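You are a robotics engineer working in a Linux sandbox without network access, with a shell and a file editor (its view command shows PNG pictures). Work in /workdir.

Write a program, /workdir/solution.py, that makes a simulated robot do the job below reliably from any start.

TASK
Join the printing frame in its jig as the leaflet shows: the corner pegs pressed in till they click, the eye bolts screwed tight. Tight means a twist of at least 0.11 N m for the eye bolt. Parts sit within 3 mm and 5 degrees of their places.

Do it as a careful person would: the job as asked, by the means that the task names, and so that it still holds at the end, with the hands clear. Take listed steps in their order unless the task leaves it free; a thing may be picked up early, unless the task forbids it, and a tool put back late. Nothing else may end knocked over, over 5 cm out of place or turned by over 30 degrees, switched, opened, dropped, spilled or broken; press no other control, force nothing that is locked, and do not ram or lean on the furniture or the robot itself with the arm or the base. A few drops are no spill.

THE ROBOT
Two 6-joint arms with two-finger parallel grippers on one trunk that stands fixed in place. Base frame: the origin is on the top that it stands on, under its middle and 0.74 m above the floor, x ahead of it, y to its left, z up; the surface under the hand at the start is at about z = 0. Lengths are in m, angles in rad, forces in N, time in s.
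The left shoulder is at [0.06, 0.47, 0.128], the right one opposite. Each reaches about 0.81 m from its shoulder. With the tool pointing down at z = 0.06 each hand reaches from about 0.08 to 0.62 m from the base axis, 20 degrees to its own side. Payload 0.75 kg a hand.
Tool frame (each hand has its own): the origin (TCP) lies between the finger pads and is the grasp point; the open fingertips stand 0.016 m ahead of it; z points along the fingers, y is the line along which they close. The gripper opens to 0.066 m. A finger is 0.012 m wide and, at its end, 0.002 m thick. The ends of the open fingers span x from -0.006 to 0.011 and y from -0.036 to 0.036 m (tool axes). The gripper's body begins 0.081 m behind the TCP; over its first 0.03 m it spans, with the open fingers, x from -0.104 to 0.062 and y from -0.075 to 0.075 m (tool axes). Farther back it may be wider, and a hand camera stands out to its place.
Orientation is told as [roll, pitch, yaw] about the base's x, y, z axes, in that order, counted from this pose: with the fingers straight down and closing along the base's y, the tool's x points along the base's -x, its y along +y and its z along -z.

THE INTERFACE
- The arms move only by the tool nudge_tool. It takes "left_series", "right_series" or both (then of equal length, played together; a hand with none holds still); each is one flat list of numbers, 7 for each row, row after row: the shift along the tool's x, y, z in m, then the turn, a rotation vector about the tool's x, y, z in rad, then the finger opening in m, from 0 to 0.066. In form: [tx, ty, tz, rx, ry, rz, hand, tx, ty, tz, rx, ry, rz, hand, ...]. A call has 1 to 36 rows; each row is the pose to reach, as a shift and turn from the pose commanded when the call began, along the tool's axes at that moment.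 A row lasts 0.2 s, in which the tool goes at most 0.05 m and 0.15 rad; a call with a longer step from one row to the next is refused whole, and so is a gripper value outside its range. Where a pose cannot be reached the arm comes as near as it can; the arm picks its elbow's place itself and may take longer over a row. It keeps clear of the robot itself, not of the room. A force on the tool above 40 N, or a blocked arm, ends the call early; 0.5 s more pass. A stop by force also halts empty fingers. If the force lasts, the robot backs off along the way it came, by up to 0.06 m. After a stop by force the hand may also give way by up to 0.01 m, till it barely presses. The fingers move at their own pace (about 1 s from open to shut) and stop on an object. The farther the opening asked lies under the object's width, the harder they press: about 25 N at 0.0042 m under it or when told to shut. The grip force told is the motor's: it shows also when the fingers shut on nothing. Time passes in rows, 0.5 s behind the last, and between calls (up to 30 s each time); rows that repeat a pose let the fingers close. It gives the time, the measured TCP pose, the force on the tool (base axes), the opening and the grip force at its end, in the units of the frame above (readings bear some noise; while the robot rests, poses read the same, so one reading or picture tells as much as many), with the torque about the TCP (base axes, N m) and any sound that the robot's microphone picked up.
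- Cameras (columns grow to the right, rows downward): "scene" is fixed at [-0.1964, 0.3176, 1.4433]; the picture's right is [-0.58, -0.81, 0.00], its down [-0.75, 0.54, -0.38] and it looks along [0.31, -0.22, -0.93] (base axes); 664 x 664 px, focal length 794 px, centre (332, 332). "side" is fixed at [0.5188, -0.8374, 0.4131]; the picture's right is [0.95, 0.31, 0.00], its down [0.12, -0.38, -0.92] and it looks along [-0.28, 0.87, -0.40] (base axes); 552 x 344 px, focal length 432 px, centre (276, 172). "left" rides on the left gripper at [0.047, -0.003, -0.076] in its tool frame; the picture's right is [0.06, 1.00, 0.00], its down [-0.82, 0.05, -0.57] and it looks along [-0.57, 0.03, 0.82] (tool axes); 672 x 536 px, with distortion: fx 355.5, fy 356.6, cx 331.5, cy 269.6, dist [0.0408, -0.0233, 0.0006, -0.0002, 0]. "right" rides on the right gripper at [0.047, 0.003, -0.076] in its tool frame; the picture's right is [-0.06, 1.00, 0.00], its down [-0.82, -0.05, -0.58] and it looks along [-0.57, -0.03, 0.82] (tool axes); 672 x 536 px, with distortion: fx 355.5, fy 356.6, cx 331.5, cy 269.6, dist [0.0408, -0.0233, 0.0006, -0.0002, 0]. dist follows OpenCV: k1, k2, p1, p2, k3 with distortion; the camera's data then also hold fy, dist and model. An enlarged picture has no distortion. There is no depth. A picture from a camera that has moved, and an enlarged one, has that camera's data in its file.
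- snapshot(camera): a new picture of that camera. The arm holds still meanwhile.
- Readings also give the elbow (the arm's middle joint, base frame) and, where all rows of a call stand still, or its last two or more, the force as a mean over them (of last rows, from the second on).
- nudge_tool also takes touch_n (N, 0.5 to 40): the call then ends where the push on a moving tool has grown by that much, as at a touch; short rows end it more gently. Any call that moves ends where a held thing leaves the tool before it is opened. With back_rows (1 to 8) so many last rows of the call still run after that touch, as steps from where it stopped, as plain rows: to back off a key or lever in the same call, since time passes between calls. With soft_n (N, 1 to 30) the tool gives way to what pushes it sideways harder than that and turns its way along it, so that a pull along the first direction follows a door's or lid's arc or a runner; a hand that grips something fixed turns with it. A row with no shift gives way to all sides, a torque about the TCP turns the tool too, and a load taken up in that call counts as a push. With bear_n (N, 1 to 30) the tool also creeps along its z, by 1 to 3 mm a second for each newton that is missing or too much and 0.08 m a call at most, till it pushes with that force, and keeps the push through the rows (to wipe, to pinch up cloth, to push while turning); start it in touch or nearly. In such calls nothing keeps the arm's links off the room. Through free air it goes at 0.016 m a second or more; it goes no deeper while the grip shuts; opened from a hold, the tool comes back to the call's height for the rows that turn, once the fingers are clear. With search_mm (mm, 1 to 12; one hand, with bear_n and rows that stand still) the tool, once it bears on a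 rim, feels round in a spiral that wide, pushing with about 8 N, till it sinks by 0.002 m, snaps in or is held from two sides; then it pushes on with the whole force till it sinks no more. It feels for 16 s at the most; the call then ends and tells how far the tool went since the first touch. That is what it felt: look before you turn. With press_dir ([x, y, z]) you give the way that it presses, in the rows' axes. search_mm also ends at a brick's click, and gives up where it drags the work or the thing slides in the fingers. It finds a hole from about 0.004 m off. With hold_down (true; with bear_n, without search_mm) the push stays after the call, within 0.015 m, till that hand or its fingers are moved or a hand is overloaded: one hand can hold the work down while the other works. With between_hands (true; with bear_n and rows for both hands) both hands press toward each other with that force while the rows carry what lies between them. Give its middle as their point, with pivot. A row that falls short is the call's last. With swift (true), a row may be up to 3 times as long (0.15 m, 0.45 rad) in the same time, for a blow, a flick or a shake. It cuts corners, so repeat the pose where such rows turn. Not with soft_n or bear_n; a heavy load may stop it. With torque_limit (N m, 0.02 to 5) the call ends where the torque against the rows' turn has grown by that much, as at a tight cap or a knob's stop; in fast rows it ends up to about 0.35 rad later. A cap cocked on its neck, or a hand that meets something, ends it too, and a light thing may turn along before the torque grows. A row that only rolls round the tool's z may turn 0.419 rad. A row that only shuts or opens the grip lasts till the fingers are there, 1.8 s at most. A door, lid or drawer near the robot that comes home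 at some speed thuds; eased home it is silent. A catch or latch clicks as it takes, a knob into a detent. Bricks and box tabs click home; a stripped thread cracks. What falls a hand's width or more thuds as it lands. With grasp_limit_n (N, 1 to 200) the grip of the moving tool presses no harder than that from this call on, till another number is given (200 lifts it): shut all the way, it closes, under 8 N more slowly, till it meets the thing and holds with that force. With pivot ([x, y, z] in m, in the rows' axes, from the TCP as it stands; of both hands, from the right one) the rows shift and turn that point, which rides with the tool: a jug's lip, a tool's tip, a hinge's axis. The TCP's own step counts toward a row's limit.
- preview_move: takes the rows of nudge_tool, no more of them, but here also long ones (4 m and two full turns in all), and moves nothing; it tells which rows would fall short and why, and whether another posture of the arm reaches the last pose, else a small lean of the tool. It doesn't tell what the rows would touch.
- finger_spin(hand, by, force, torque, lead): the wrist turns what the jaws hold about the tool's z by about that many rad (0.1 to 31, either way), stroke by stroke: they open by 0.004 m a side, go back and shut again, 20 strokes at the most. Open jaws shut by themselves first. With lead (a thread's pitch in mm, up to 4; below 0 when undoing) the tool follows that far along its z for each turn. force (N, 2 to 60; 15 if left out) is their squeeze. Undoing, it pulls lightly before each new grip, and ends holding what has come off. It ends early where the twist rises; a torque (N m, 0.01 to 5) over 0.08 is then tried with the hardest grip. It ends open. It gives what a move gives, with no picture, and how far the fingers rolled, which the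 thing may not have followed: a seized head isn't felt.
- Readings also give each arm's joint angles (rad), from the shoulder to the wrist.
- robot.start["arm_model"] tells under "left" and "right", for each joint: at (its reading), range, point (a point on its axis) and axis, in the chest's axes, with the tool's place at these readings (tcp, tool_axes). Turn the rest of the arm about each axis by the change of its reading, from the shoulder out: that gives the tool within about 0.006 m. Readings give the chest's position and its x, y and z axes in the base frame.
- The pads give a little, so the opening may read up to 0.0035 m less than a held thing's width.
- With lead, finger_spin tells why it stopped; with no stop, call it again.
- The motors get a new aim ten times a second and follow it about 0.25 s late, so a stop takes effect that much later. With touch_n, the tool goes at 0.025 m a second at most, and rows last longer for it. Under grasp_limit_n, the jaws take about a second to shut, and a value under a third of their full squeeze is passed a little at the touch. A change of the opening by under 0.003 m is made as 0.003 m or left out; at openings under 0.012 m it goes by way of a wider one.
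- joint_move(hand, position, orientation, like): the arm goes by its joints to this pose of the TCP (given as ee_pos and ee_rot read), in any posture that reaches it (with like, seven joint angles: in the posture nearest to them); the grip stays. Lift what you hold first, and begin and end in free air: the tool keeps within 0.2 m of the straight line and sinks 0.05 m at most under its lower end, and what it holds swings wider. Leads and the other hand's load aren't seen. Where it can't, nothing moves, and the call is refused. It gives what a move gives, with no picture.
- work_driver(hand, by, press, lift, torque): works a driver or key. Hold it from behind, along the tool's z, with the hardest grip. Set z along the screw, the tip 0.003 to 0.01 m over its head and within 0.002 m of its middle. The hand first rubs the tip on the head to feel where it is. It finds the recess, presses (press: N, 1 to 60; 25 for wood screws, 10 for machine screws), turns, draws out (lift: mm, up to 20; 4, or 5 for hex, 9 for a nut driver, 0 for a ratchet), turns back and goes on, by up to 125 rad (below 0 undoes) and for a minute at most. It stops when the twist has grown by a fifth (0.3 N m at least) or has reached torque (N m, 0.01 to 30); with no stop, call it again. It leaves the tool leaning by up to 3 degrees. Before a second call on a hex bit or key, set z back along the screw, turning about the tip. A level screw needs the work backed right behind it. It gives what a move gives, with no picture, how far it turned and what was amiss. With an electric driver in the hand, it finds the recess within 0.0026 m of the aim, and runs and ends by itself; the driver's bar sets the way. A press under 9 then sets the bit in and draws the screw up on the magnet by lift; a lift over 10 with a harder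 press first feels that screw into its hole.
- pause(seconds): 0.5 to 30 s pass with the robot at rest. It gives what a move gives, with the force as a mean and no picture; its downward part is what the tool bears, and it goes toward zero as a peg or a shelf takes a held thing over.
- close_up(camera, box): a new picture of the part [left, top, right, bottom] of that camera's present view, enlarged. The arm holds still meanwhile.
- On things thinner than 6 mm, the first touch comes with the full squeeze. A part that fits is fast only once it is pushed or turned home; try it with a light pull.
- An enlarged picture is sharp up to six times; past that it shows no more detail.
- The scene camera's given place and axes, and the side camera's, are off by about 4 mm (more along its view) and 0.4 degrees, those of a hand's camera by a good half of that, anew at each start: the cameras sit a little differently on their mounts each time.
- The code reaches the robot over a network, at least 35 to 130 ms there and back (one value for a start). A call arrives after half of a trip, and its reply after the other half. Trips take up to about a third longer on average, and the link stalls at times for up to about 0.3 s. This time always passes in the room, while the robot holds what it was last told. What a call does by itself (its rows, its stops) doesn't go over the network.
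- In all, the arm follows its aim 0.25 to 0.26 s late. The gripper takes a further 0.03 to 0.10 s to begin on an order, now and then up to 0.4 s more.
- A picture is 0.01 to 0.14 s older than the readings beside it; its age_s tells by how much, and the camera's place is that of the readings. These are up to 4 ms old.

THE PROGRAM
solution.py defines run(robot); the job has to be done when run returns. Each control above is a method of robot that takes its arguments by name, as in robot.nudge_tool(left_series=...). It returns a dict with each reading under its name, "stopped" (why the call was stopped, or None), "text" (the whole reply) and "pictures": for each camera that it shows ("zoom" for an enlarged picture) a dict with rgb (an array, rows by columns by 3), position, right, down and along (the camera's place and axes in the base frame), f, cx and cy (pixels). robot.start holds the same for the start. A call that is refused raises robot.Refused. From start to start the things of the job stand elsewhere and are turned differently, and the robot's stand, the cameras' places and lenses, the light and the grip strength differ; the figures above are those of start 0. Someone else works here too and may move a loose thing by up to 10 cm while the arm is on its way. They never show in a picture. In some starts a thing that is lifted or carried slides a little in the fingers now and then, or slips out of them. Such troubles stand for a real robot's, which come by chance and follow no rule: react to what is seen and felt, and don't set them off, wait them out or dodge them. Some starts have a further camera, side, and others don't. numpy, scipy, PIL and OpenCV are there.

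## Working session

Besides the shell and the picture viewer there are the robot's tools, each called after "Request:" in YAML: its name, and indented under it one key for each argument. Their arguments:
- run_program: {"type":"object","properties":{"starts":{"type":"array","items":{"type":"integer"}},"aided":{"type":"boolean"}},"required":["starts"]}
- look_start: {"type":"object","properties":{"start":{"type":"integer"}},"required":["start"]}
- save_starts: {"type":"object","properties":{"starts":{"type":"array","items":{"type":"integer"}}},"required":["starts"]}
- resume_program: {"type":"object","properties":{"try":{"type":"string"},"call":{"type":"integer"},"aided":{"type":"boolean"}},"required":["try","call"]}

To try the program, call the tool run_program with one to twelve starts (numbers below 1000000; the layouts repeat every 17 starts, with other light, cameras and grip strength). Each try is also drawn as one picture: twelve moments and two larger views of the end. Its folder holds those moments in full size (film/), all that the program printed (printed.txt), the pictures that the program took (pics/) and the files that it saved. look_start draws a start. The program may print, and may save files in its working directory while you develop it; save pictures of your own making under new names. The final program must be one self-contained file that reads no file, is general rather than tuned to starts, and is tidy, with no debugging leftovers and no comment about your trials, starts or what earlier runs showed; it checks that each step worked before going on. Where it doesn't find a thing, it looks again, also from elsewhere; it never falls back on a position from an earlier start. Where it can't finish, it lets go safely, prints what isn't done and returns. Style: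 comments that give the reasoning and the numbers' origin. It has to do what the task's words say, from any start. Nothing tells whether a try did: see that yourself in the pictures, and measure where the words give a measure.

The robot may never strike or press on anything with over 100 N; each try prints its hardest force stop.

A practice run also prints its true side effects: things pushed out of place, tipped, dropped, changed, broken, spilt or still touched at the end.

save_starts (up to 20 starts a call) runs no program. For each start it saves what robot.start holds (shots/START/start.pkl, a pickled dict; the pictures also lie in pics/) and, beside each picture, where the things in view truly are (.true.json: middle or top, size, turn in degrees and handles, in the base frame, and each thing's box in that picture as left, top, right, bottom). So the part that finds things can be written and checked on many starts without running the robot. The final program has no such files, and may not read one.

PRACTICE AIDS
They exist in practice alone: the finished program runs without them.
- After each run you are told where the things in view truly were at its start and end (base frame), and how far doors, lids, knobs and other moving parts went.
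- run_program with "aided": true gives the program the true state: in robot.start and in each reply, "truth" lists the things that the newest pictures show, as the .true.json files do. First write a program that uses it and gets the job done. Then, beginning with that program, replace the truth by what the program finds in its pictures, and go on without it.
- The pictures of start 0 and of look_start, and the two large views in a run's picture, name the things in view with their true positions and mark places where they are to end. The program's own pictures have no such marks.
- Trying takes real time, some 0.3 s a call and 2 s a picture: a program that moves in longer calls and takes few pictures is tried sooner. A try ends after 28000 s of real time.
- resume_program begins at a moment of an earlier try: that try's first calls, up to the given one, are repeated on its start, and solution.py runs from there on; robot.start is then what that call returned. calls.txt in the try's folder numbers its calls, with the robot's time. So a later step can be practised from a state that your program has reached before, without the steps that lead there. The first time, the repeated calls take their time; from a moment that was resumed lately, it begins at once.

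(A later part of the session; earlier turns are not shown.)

View /tmp/m0.png

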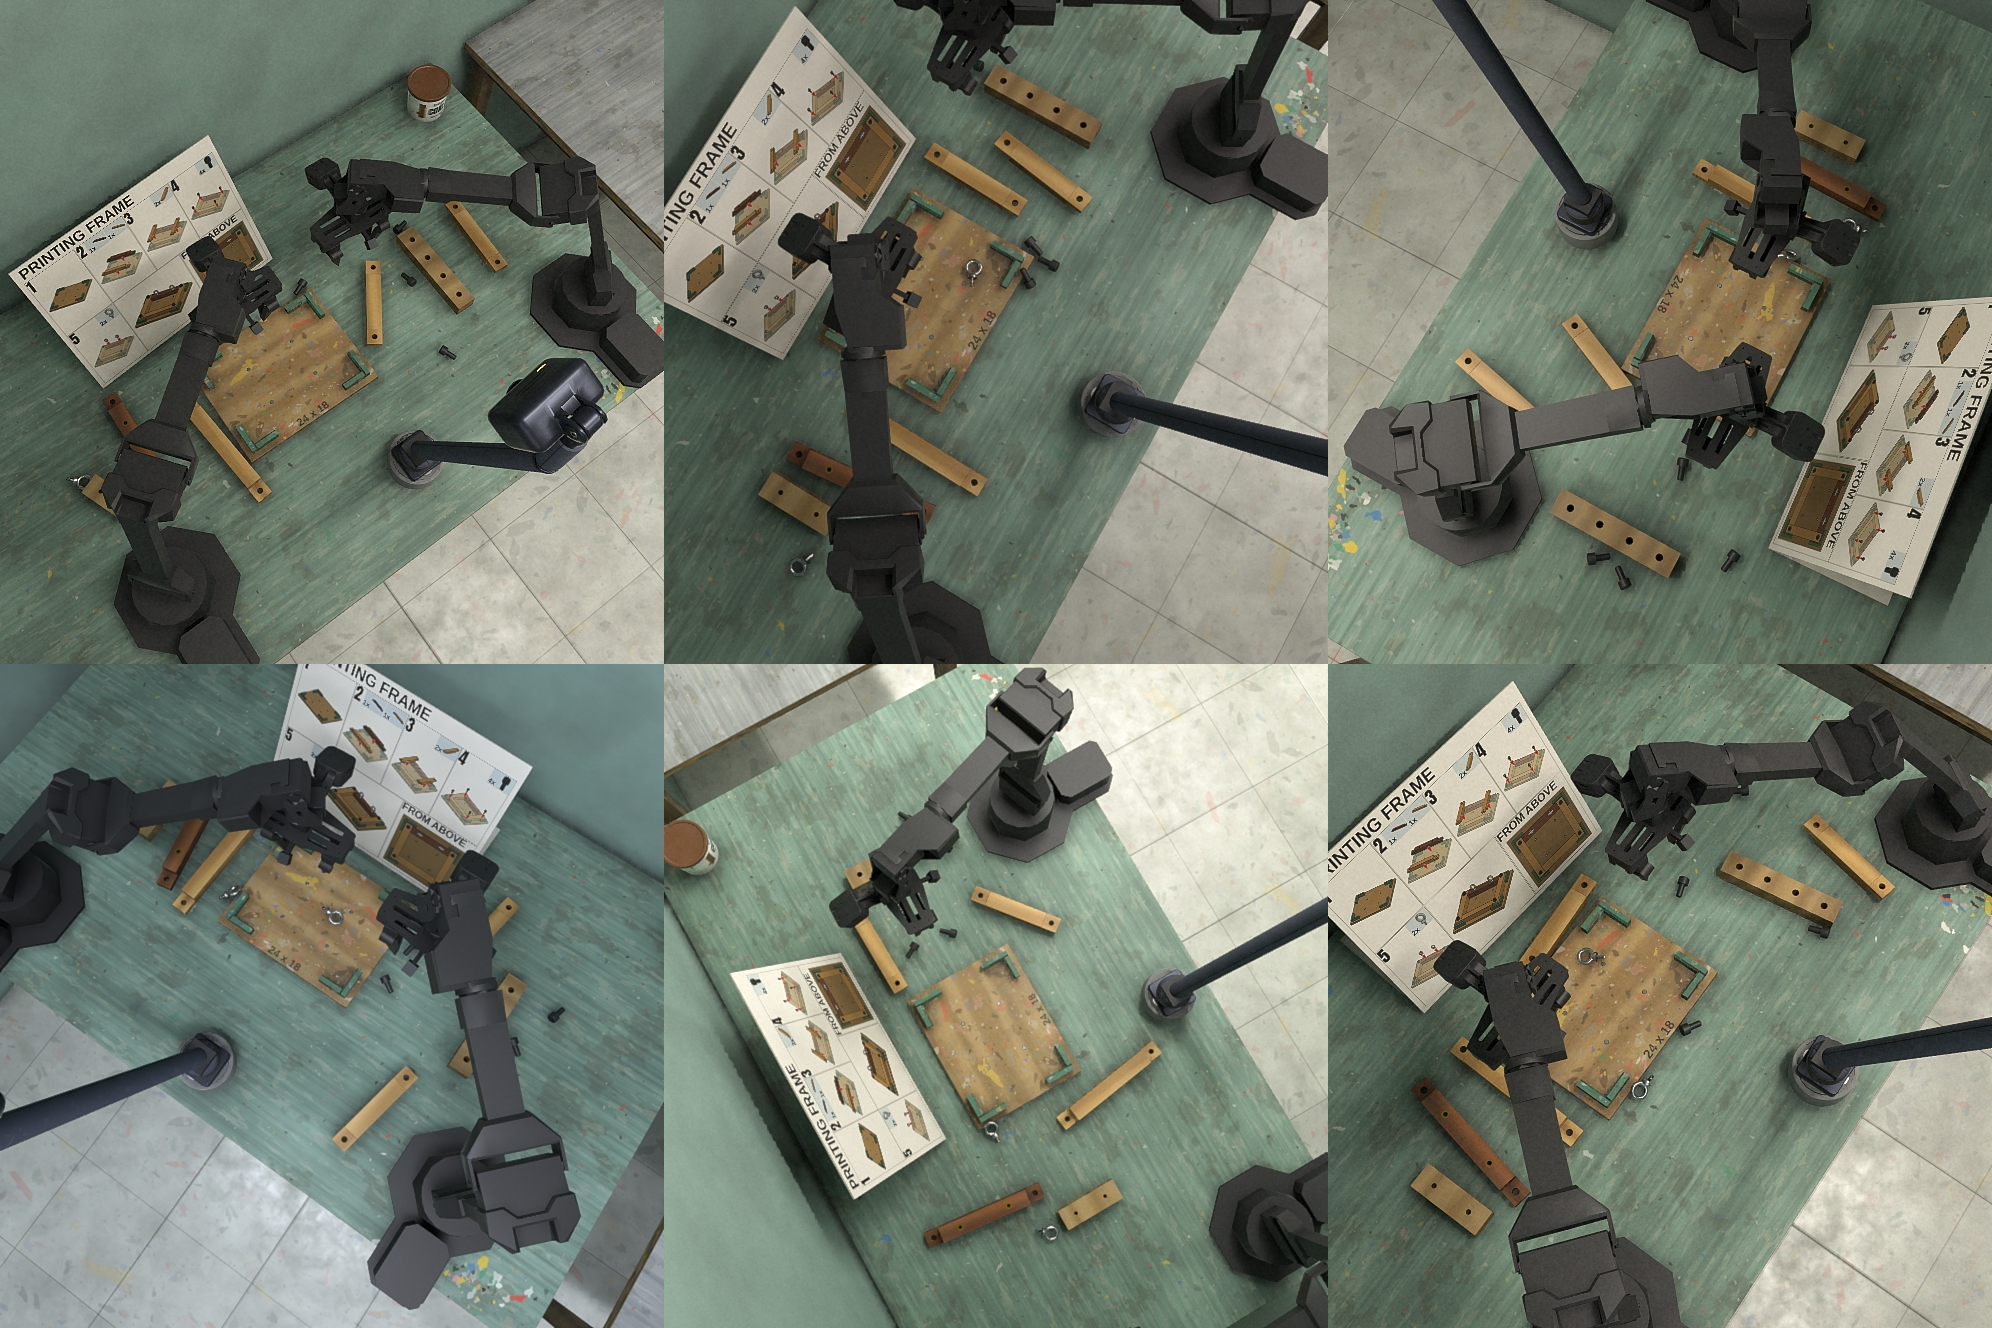

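View /tmp/m1.png

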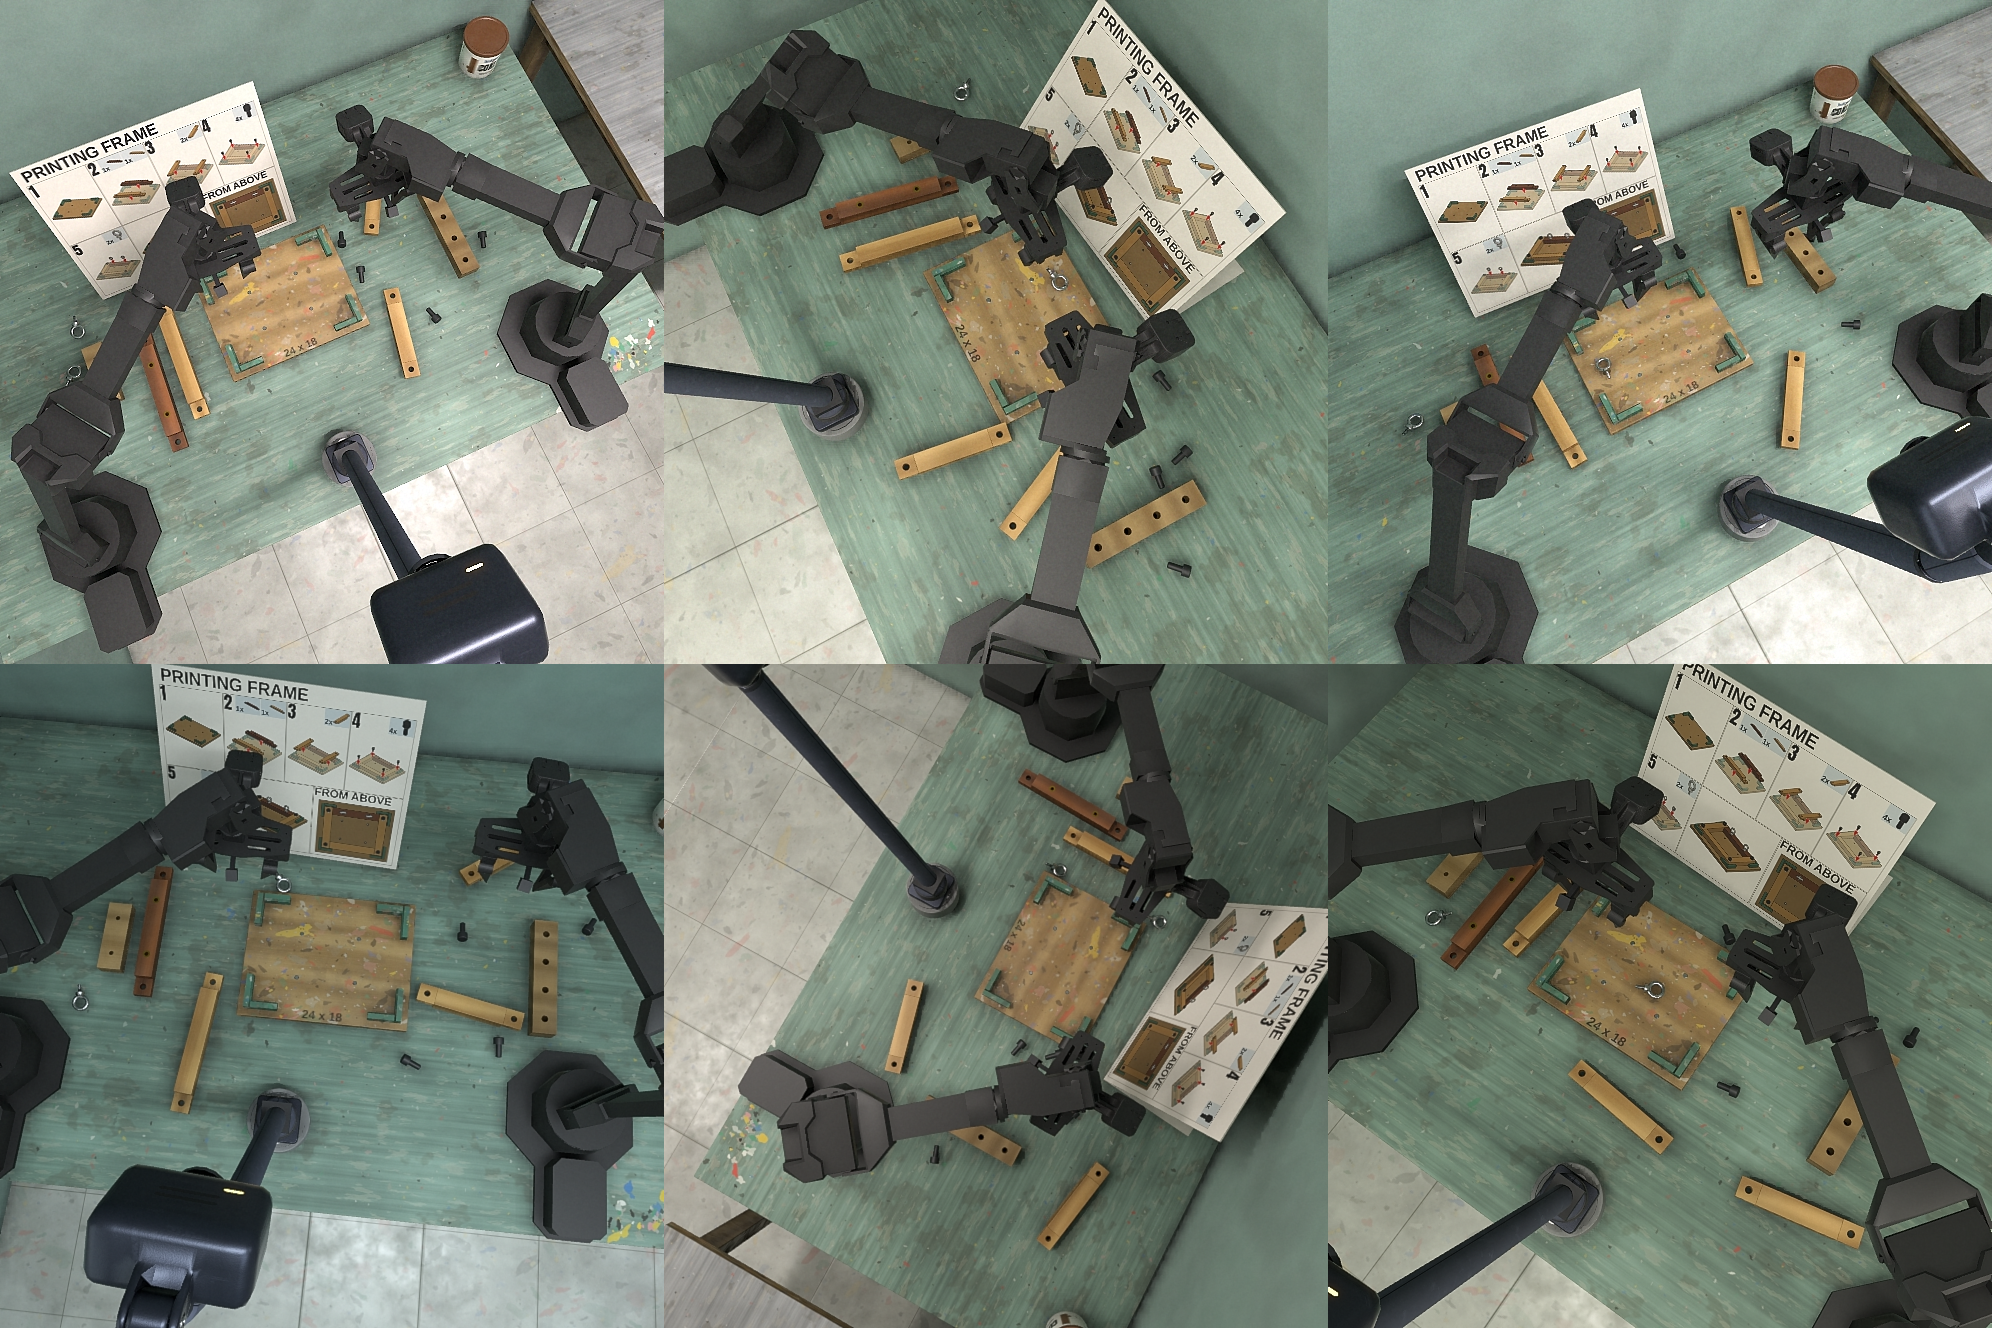

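View /tmp/m2.png

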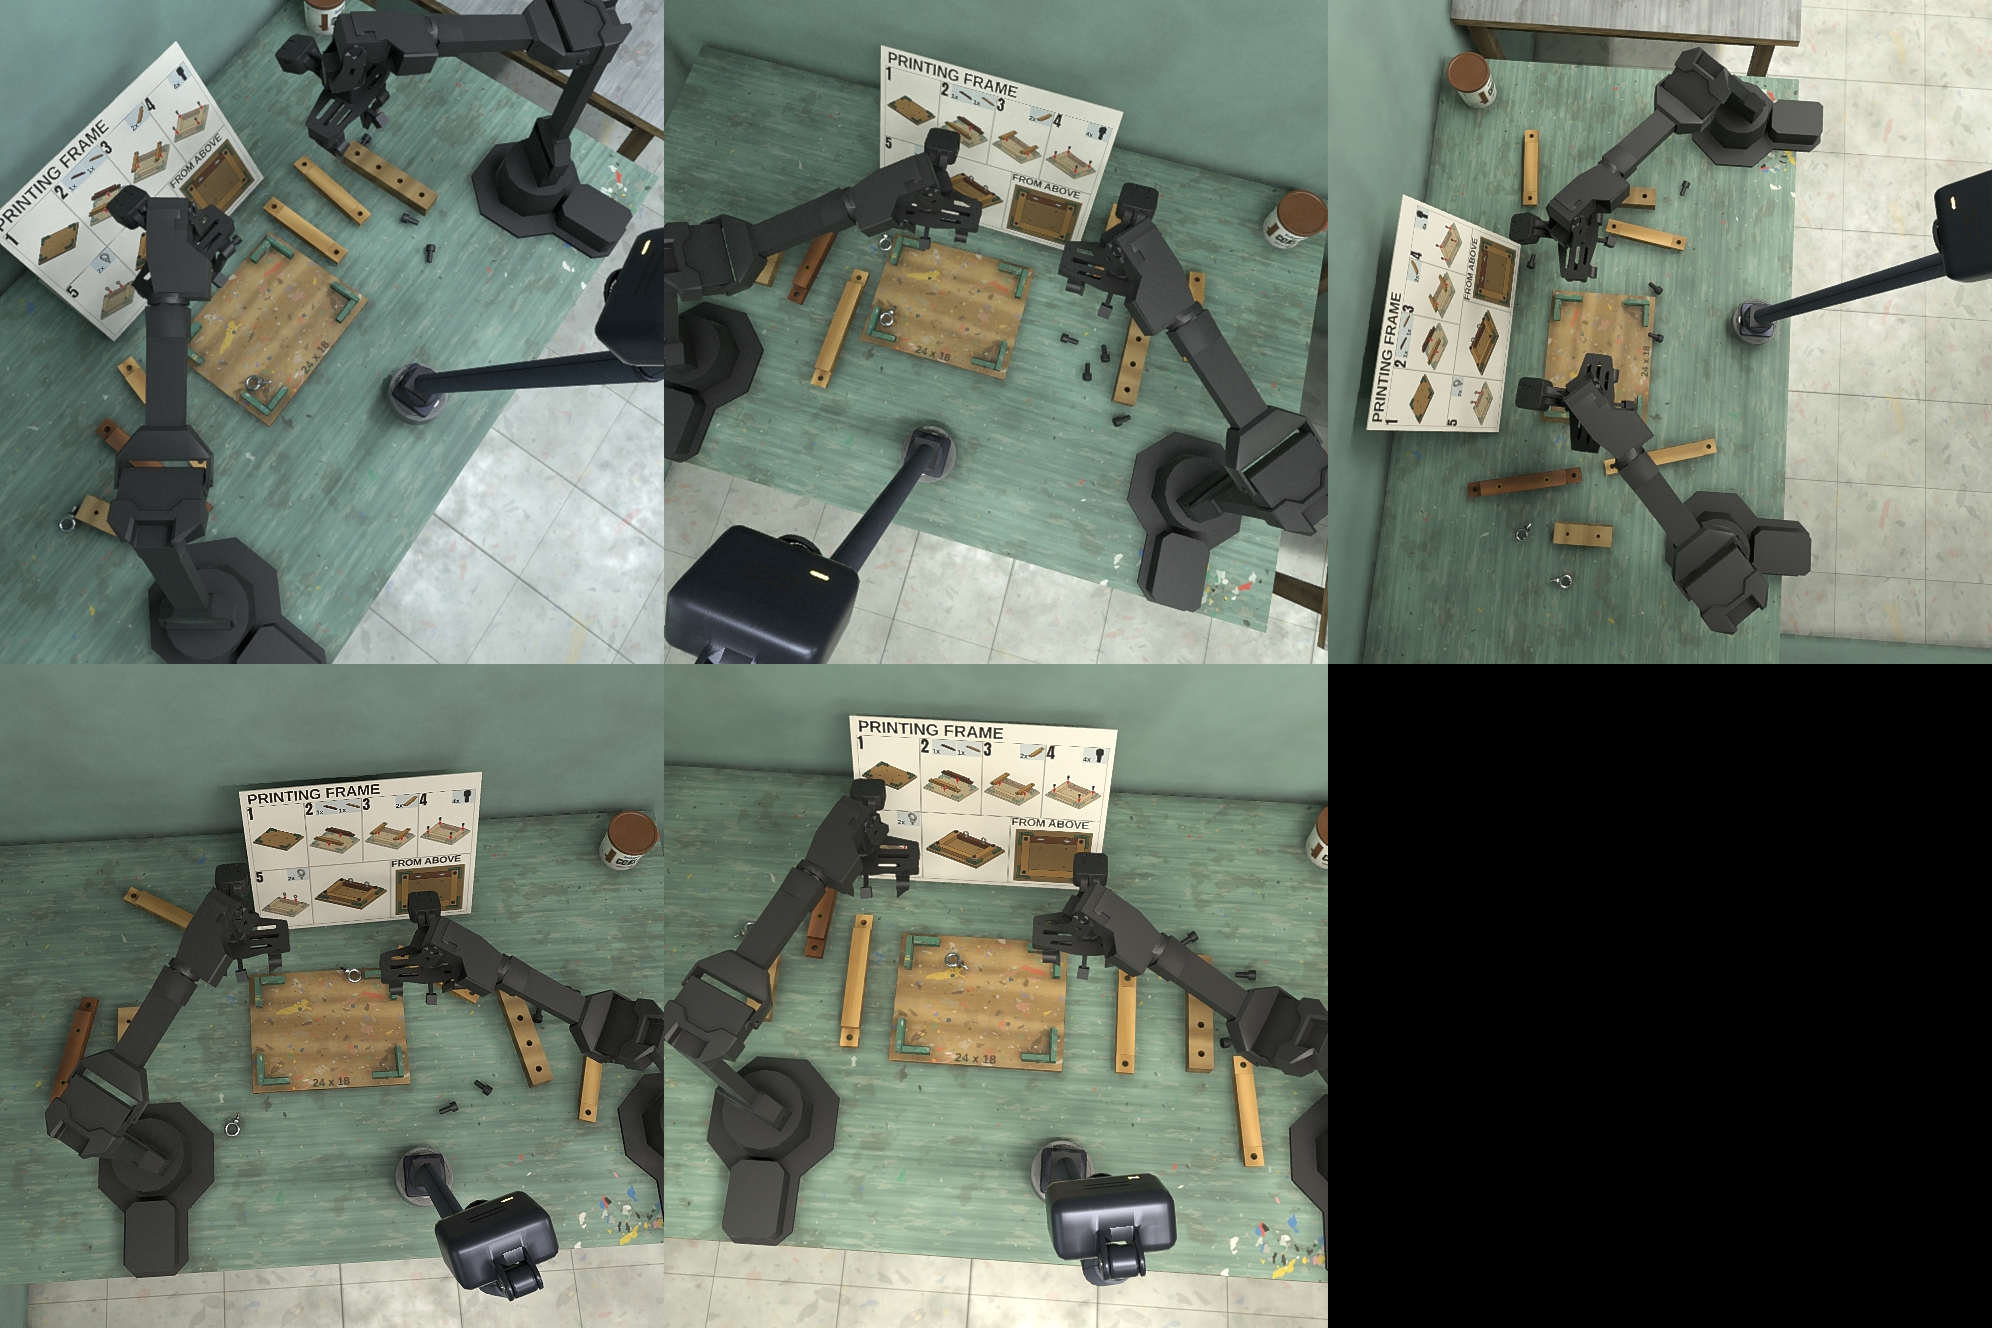

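```bash
cd /workdir; cat > solution.py <<'E'
import numpy as np
def run(robot):
    print(robot.start.get('truth'))
    print([m for m in dir(robot) if not m.startswith('_')])
    for box in ([50,280,300,540],[60,285,190,415],[110,350,240,480],[160,410,290,540],[235,275,425,475],[250,480,380,610],[360,490,470,600],[225,245,305,325],[300,190,410,300],[385,365,505,485]):
        r=robot.close_up(camera='scene',box=box)
        print({k:(v if k!='rgb' else v.shape) for k,v in r['pictures']['zoom'].items()})
    print(r['text'])
E
```

```text
(no output)
```

Request:
run_program:
  starts: [4]
  aided: true

```text
start 4: the program ran to its end; ended at 2 s after 10 calls; force stops 0; side effects: none; picture: runs/002_start4/film.png
truly, at the start (base frame, m): pale long bar middle [0.187, 0.095, 0.012], turned -172.0 degrees; dark long bar middle [0.52, 0.189, 0.012], turned -6.0 degrees; short bar middle [0.173, -0.294, 0.012], turned -142.0 degrees; short bar middle [0.449, -0.357, 0.012], turned 1.0 degrees; corner peg middle [0.392, -0.327, 0.008], turned 67.0 degrees; corner peg middle [0.218, -0.477, 0.008], turned 169.0 degrees; corner peg middle [0.27, -0.571, 0.008], turned -106.0 degrees; corner peg middle [0.311, -0.323, 0.008], turned -45.0 degrees; eye bolt middle [0.433, 0.277, 0.007], turned -131.0 degrees; eye bolt middle [0.428, 0.061, 0.011], turned 0.0 degrees; peg holder middle [0.331, -0.504, 0.015], turned -92.0 degrees; eye bolt holder middle [0.335, 0.27, 0.012], turned -90.0 degrees; frame leaflet middle [0.611, -0.183, 0.133], turned -90.0 degrees
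truly, at the end (base frame, m): pale long bar middle [0.187, 0.095, 0.012], turned -172.0 degrees; dark long bar middle [0.52, 0.189, 0.012], turned -6.0 degrees; short bar middle [0.173, -0.294, 0.012], turned -142.0 degrees; short bar middle [0.449, -0.357, 0.012], turned 1.0 degrees; corner peg middle [0.392, -0.327, 0.008], turned 67.0 degrees; corner peg middle [0.218, -0.477, 0.008], turned 169.0 degrees; corner peg middle [0.27, -0.571, 0.008], turned -106.0 degrees; corner peg middle [0.311, -0.323, 0.008], turned -45.0 degrees; eye bolt middle [0.433, 0.277, 0.007], turned -131.0 degrees; eye bolt middle [0.428, 0.061, 0.011], turned 0.0 degrees; peg holder middle [0.331, -0.504, 0.015], turned -92.0 degrees; eye bolt holder middle [0.335, 0.27, 0.012], turned -90.0 degrees; frame leaflet middle [0.611, -0.183, 0.133], turned -90.0 degrees
[-0.0514, -0.09  , -0.9946]), 'f': 2012.0, 'cx': 733.0, 'cy': 132.8, 'age_s': 0.052, 'rgb': (664, 664, 3)}
{'position': array([ 0.3763, -0.0281,  1.5525]), 'right': array([-0.8681,  0.4964,  0.    ]), 'down': array([ 0.4937,  0.8634, -0.1037]), 'along': array([-0.0514, -0.09  , -0.9946]), 'f': 4024.0, 'cx': 1389.3, 'cy': 240.1, 'age_s': 0.045, 'rgb': (664, 664, 3)}
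{'position': array([ 0.3763, -0.0281,  1.5525]), 'right': array([-0.8681,  0.4964,  0.    ]), 'down': array([ 0.4937,  0.8634, -0.1037]), 'along': array([-0.0514, -0.09  , -0.9946]), 'f': 4024.0, 'cx': 1133.9, 'cy': -91.9, 'age_s': 0.052, 'rgb': (664, 664, 3)}
{'position': array([ 0.3763, -0.0281,  1.5525]), 'right': array([-0.8681,  0.4964,  0.    ]), 'down': array([ 0.4937,  0.8634, -0.1037]), 'along': array([-0.0514, -0.09  , -0.9946]), 'f': 4024.0, 'cx': 878.5, 'cy': -398.4, 'age_s': 0.034, 'rgb': (664, 664, 3)}
{'position': array([ 0.3763, -0.0281,  1.5525]), 'right': array([-0.8681,  0.4964,  0.    ]), 'down': array([ 0.4937,  0.8634, -0.1037]), 'along': array([-0.0514, -0.09  , -0.9946]), 'f': 2615.6, 'cx': 338.6, 'cy': 189.2, 'age_s': 0.051, 'rgb': (664, 664, 3)}
{'position': array([ 0.3763, -0.0281,  1.5525]), 'right': array([-0.8681,  0.4964,  0.    ]), 'down': array([ 0.4937,  0.8634, -0.1037]), 'along': array([-0.0514, -0.09  , -0.9946]), 'f': 4024.0, 'cx': 418.8, 'cy': -755.9, 'age_s': 0.034, 'rgb': (664, 664, 3)}
{'position': array([ 0.3763, -0.0281,  1.5525]), 'right': array([-0.8681,  0.4964,  0.    ]), 'down': array([ 0.4937,  0.8634, -0.1037]), 'along': array([-0.0514, -0.09  , -0.9946]), 'f': 4755.7, 'cx': -169.0, 'cy': -953.7, 'age_s': 0.05, 'rgb': (664, 664, 3)}
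{'position': array([ 0.3763, -0.0281,  1.5525]), 'right': array([-0.8681,  0.4964,  0.    ]), 'down': array([ 0.4937,  0.8634, -0.1037]), 'along': array([-0.0514, -0.09  , -0.9946]), 'f': 6539.0, 'cx': 888.1, 'cy': 722.1, 'age_s': 0.023, 'rgb': (664, 664, 3)}
{'position': array([ 0.3763, -0.0281,  1.5525]), 'right': array([-0.8681,  0.4964,  0.    ]), 'down': array([ 0.4937,  0.8634, -0.1037]), 'along': array([-0.0514, -0.09  , -0.9946]), 'f': 4755.7, 'cx': 193.2, 'cy': 857.2, 'age_s': 0.049, 'rgb': (664, 664, 3)}
{'position': array([ 0.3763, -0.0281,  1.5525]), 'right': array([-0.8681,  0.4964,  0.    ]), 'down': array([ 0.4937,  0.8634, -0.1037]), 'along': array([-0.0514, -0.09  , -0.9946]), 'f': 4359.4, 'cx': -293.3, 'cy': -182.6, 'age_s': 0.038, 'rgb': (664, 664, 3)}
5.53 times; it has an f, cx and cy of its own
```

```bash
cd /workdir; ls -R runs | head -60; head -c 2500 runs/002_start4/printed.txt; cat runs/002_start4/calls.txt
mkdir -p dev; cat > dev/mont.py <<'E'
import sys
from PIL import Image, ImageDraw
def mont(files,out,cols=3,w=660,label=True):
    ims=[Image.open(f).convert('RGB') for f in files]
    ims=[im.resize((w,int(im.height*w/im.width)),Image.LANCZOS) for im in ims]
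    h=max(i.height for i in ims)
    rows=(len(ims)+cols-1)//cols
    W=Image.new('RGB',(w*cols,h*rows))
    for i,im in enumerate(ims):
        if label: ImageDraw.Draw(im).text((3,3),files[i].split('/')[-1],fill=(255,255,0))
        W.paste(im,((i%cols)*w,(i//cols)*h))
    W.save(out)
if __name__=='__main__':
    mont(sys.argv[4:],sys.argv[1],int(sys.argv[2]),int(sys.argv[3]))
E
python3 dev/mont.py /tmp/a.png 3 660 $(ls runs/002_start4/pics/*zoom.png | tail -9)
```

```text
runs:
002_start4

runs/002_start4:
calls.txt
film
film.png
pics
printed.txt
solution.py

runs/002_start4/film:
00_0s.png
01_0s.png
02_0s.png
03_0s.png
04_0s.png
05_0s.png
06_2s.png
07_2s.png
08_2s.png
09_2s.png
10_2s.png
11_2s.png

runs/002_start4/pics:
000_left.json
000_left.png
000_right.json
000_right.png
000_scene.json
000_scene.png
000_side.json
000_side.png
001_zoom.json
001_zoom.png
002_zoom.json
002_zoom.png
003_zoom.json
003_zoom.png
004_zoom.json
004_zoom.png
005_zoom.json
005_zoom.png
006_zoom.json
006_zoom.png
007_zoom.json
007_zoom.png
008_zoom.json
008_zoom.png
009_zoom.json
009_zoom.png
010_zoom.json
010_zoom.png
[{'name': 'pale long bar', 'centre': [0.187, 0.095, 0.012], 'size': [0.24, 0.03, 0.024], 'yaw': -172.0, 'tilt': 0, 'foot_top_z': [0.0, 0.024]}, {'name': 'dark long bar', 'centre': [0.52, 0.189, 0.012], 'size': [0.24, 0.03, 0.024], 'yaw': -6.0, 'tilt': 0, 'foot_top_z': [0.0, 0.024]}, {'name': 'short bar', 'centre': [0.173, -0.294, 0.012], 'size': [0.03, 0.18, 0.024], 'yaw': -142.0, 'tilt': 0, 'foot_top_z': [0.0, 0.024]}, {'name': 'short bar', 'centre': [0.449, -0.357, 0.012], 'size': [0.03, 0.18, 0.024], 'yaw': 1.0, 'tilt': 0, 'foot_top_z': [0.0, 0.024]}, {'name': 'corner peg', 'centre': [0.392, -0.327, 0.008], 'size': [0.018, 0.018, 0.034], 'yaw': 67.0, 'tilt': 79, 'foot_top_z':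 [-0.005, 0.021]}, {'name': 'corner peg', 'centre': [0.218, -0.477, 0.008], 'size': [0.018, 0.018, 0.034], 'yaw': 169.0, 'tilt': 79, 'foot_top_z': [-0.005, 0.021]}, {'name': 'corner peg', 'centre': [0.27, -0.571, 0.008], 'size': [0.018, 0.018, 0.034], 'yaw': -106.0, 'tilt': 79, 'foot_top_z': [-0.005, 0.021]}, {'name': 'corner peg', 'centre': [0.311, -0.323, 0.008], 'size': [0.018, 0.018, 0.034], 'yaw': -45.0, 'tilt': 79, 'foot_top_z': [-0.004, 0.02]}, {'name': 'eye bolt', 'centre': [0.433, 0.277, 0.007], 'size': [0.032, 0.016, 0.048], 'yaw': -131.0, 'tilt': 100, 'foot_top_z': [-0.005, 0.019]}, {'name': 'eye bolt', 'centre': [0.428, 0.061, 0.011], 'size': [0.032, 0.016, 0.048], 'yaw': 0.0, 'tilt': 73, 'foot_top_z': [-0.004, 0.025]}, {'name': 'peg holder', 'centre': [0.331, -0.504, 0.015], 'size': [0.04, 0.2, 0.03], 'yaw': -92.0, 'tilt': 0, 'foot_top_z': [0.0, 0.03]}, {'name': 'eye bolt holder', 'centre': [0.335, 0.27, 0.012], 'size': [0.04, 0.12, 0.024], 'yaw': -90.0, 'tilt': 0, 'foot_top_z': [0.0, 0.024]}, {'name': 'frame leaflet', 'centre': [0.611, -0.183, 0.133], 'size': [0.42, 0.193, 0.265], 'yaw': -90.0, 'tilt': 0, 'foot_top_z': [0.0, 0.265]}]
['Refused', 'start']
{'position': array([ 0.3763, -0.0281,  1.5525]), 'right': array([-0.8681,  0.4964,  0.    ]), 'down': array([ 0.4937,  0.8634, -0.1037]), 'along': array([-0.0514, -0.09  , -0.9946]), 'f': 2012.0, 'cx': 733.0, 'cy': 132.8, 'age_s': 0.052, 'rgb': (664, 664, 3)}
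{'position': array([ 0.3763, -0.0281,  1.5525]), 'right': array([-0.8681,  0.4964,  0.    ]), 'down': array([ 0.4937,  0.8634, -0.1037]), 'along': array([-0.0514, -0.09  , -0.9946]), 'f': 4024.0, 'cx': 1389.3, 'cy': 240.1, 'age_s': 0.045, 'rgb': (664, 664, 3)}
{'position': array([ 0.3763, -0.0281,  1.5525]), 'right': array([-0.8681,  0.4964,  0.    ]), 'down': arr1 0.1 s close_up
2 0.3 s close_up
3 0.4 s close_up
4 0.6 s close_up
5 0.7 s close_up
6 0.9 s close_up
7 1.0 s close_up
8 1.2 s close_up
9 1.3 s close_up
10 1.7 s close_up
```

View /tmp/a.png

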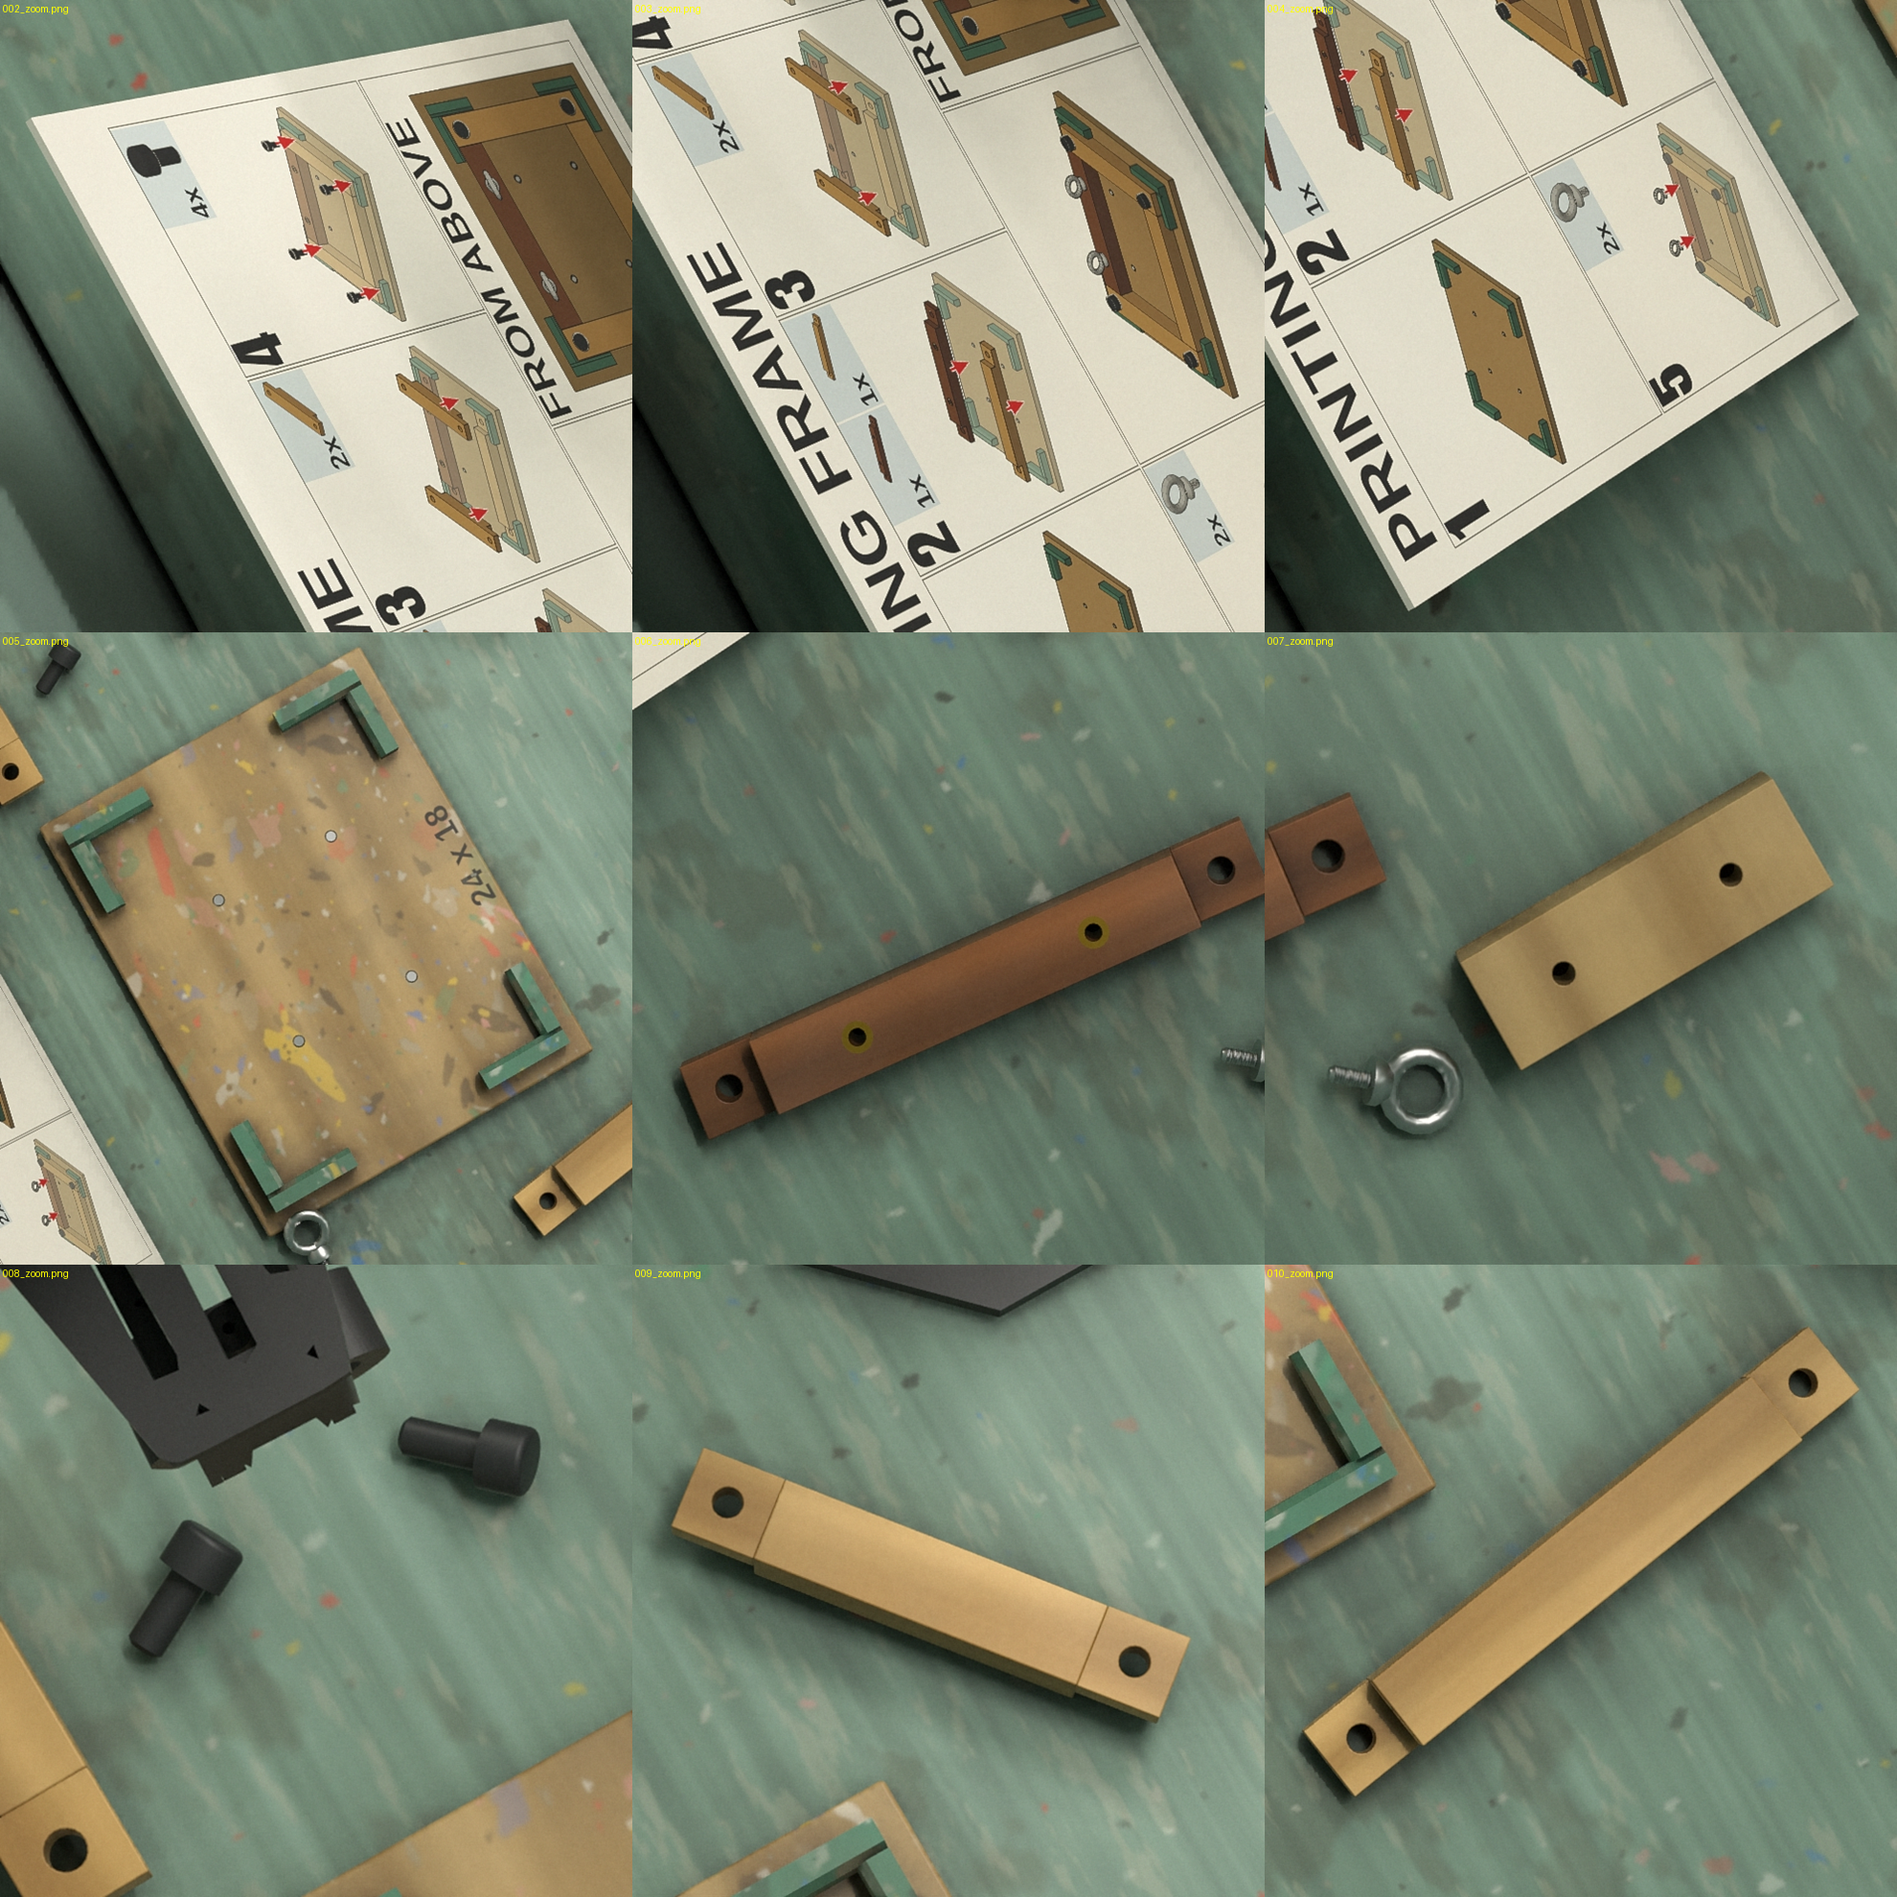

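```bash
cd /workdir; cat > solution.py <<'E'
import numpy as np, time, os, pickle
def run(robot):
    print(os.getcwd(), os.listdir('.'), os.cpu_count())
    def show(r,t0,h='right'):
        print('%.1fs'%(time.time()-t0),r['clock'],r[h+'_ee_pos'],r[h+'_ee_rot'],r[h+'_joint angles'],r[h+'_force'],r['stopped'],type(r['pictures']),list(r['pictures']))
    t0=time.time(); r=robot.joint_move(hand='right',position=[0.30,-0.12,0.15],orientation=[0,0,0]); show(r,t0); print(r['text'])
    t0=time.time(); r=robot.nudge_tool(right_series=[0,0,0.02,0,0,0,0.066,0,0,0.04,0,0,0,0.066]); show(r,t0); print(r['text'])
    t0=time.time(); r=robot.pause(seconds=1); show(r,t0); print(r['text'])
    for ax in range(3):
        for sgn in (1,1,1,1,1,-1,-1,-1,-1,-1):
            row=[0,0,0,0,0,0,0.066]; row[ax]=0.001*sgn
            t0=time.time(); r=robot.nudge_tool(right_series=row); show(r,t0)
    t0=time.time(); r=robot.preview_move(right_series=[0,0,0,0,0.8,0,0.066]); print(r)
    t0=time.time(); r=robot.snapshot(camera='right'); print(time.time()-t0, r['text'], list(r))
    t0=time.time(); r=robot.nudge_tool(right_series=[0,0,0,0,0,0,0.03]); show(r,t0)
    r=robot.snapshot(camera='right')
    t0=time.time(); r=robot.nudge_tool(right_series=[0,0,0,0,0,0,0.0]); show(r,t0)
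    r=robot.snapshot(camera='right')
    r=robot.snapshot(camera='side')
E
```

```text
(no output)
```

Request:
run_program:
  starts: [4]
  aided: true

```text
start 4: the program ran to its end; ended at 33 s after 40 calls; force stops 0; side effects: none; picture: runs/003_start4/film.png
truly, at the start (base frame, m): pale long bar middle [0.187, 0.095, 0.012], turned -172.0 degrees; dark long bar middle [0.52, 0.189, 0.012], turned -6.0 degrees; short bar middle [0.173, -0.294, 0.012], turned -142.0 degrees; short bar middle [0.449, -0.357, 0.012], turned 1.0 degrees; corner peg middle [0.392, -0.327, 0.008], turned 67.0 degrees; corner peg middle [0.218, -0.477, 0.008], turned 169.0 degrees; corner peg middle [0.27, -0.571, 0.008], turned -106.0 degrees; corner peg middle [0.311, -0.323, 0.008], turned -45.0 degrees; eye bolt middle [0.433, 0.277, 0.007], turned -131.0 degrees; eye bolt middle [0.428, 0.061, 0.011], turned 0.0 degrees; peg holder middle [0.331, -0.504, 0.015], turned -92.0 degrees; eye bolt holder middle [0.335, 0.27, 0.012], turned -90.0 degrees; frame leaflet middle [0.611, -0.183, 0.133], turned -90.0 degrees
truly, at the end (base frame, m): pale long bar middle [0.187, 0.095, 0.012], turned -172.0 degrees; dark long bar middle [0.52, 0.189, 0.012], turned -6.0 degrees; short bar middle [0.173, -0.294, 0.012], turned -142.0 degrees; short bar middle [0.449, -0.357, 0.012], turned 1.0 degrees; corner peg middle [0.392, -0.327, 0.008], turned 67.0 degrees; corner peg middle [0.218, -0.477, 0.008], turned 169.0 degrees; corner peg middle [0.27, -0.571, 0.008], turned -106.0 degrees; corner peg middle [0.311, -0.323, 0.008], turned -45.0 degrees; eye bolt middle [0.433, 0.277, 0.007], turned -131.0 degrees; eye bolt middle [0.428, 0.061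, 0.011], turned 0.0 degrees; eye bolt holder middle [0.335, 0.27, 0.012], turned -90.0 degrees; frame leaflet middle [0.611, -0.183, 0.133], turned -90.0 degrees; peg holder middle [0.331, -0.504, 0.015], turned -92.0 degrees
.3, -1.6] None <class 'dict'> []
0.4s 30.1 [0.2973, -0.1224, 0.1004] [-0.019, 0.012, 0.0] [0.972, 0.288, 0.0, 1.618, 0.0, 1.258, 0.972] [-0.9, -0.6, -0.7] None <class 'dict'> []
{'stopped': None, 'text': 'every row is in reach', 'every row is in reach': '', 'truth': [{'name': 'pale long bar', 'centre': [0.187, 0.095, 0.012], 'size': [0.24, 0.03, 0.024], 'yaw': -172.0, 'tilt': 0, 'foot_top_z': [0.0, 0.024]}, {'name': 'dark long bar', 'centre': [0.52, 0.189, 0.012], 'size': [0.24, 0.03, 0.024], 'yaw': -6.0, 'tilt': 0, 'foot_top_z': [0.0, 0.024]}, {'name': 'short bar', 'centre': [0.173, -0.294, 0.012], 'size': [0.03, 0.18, 0.024], 'yaw': -142.0, 'tilt': 0, 'foot_top_z': [0.0, 0.024]}, {'name': 'short bar', 'centre': [0.449, -0.357, 0.012], 'size': [0.03, 0.18, 0.024], 'yaw': 1.0, 'tilt': 0, 'foot_top_z': [0.0, 0.024]}, {'name': 'corner peg', 'centre': [0.392, -0.327, 0.008], 'size': [0.018, 0.018, 0.034], 'yaw': 67.0, 'tilt': 79, 'foot_top_z': [-0.005, 0.021]}, {'name': 'corner peg', 'centre': [0.218, -0.477, 0.008], 'size': [0.018, 0.018, 0.034], 'yaw': 169.0, 'tilt': 79, 'foot_top_z': [-0.005, 0.021]}, {'name': 'corner peg', 'centre': [0.27, -0.571, 0.008], 'size': [0.018, 0.018, 0.034], 'yaw': -106.0, 'tilt': 79, 'foot_top_z': [-0.005, 0.021]}, {'name': 'corner peg', 'centre': [0.311, -0.323, 0.008], 'size': [0.018, 0.018, 0.034], 'yaw': -45.0, 'tilt': 79, 'foot_top_z': [-0.004, 0.02]}, {'name': 'eye bolt', 'centre': [0.433, 0.277, 0.007], 'size': [0.032, 0.016, 0.048], 'yaw': -131.0, 'tilt': 100, 'foot_top_z': [-0.005, 0.019]}, {'name': 'eye bolt',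 'centre': [0.428, 0.061, 0.011], 'size': [0.032, 0.016, 0.048], 'yaw': 0.0, 'tilt': 73, 'foot_top_z': [-0.004, 0.025]}, {'name': 'eye bolt holder', 'centre': [0.335, 0.27, 0.012], 'size': [0.04, 0.12, 0.024], 'yaw': -90.0, 'tilt': 0, 'foot_top_z': [0.0, 0.024]}, {'name': 'frame leaflet', 'centre': [0.611, -0.183, 0.133], 'size': [0.42, 0.193, 0.265], 'yaw': -90.0, 'tilt': 0, 'foot_top_z': [0.0, 0.265]}, {'name': 'peg holder', 'centre': [0.331, -0.504, 0.015], 'size': [0.04, 0.2, 0.03], 'yaw': -92.0, 'tilt': 0, 'foot_top_z': [0.0, 0.03]}], 'pictures': {}}
0.8064165115356445 taken ['stopped', 'text', 'taken', 'truth', 'pictures']
0.5s 31.6 [0.2974, -0.1223, 0.1006] [-0.019, 0.012, 0.0] [0.972, 0.288, 0.0, 1.618, 0.0, 1.26, 0.97] [-0.9, -1.1, -0.7] None <class 'dict'> []
0.5s 33.0 [0.2975, -0.1222, 0.1008] [-0.019, 0.012, 0.002] [0.972, 0.288, 0.0, 1.616, 0.0, 1.26, 0.97] [-0.5, -1.4, -1.9] None <class 'dict'> []
```

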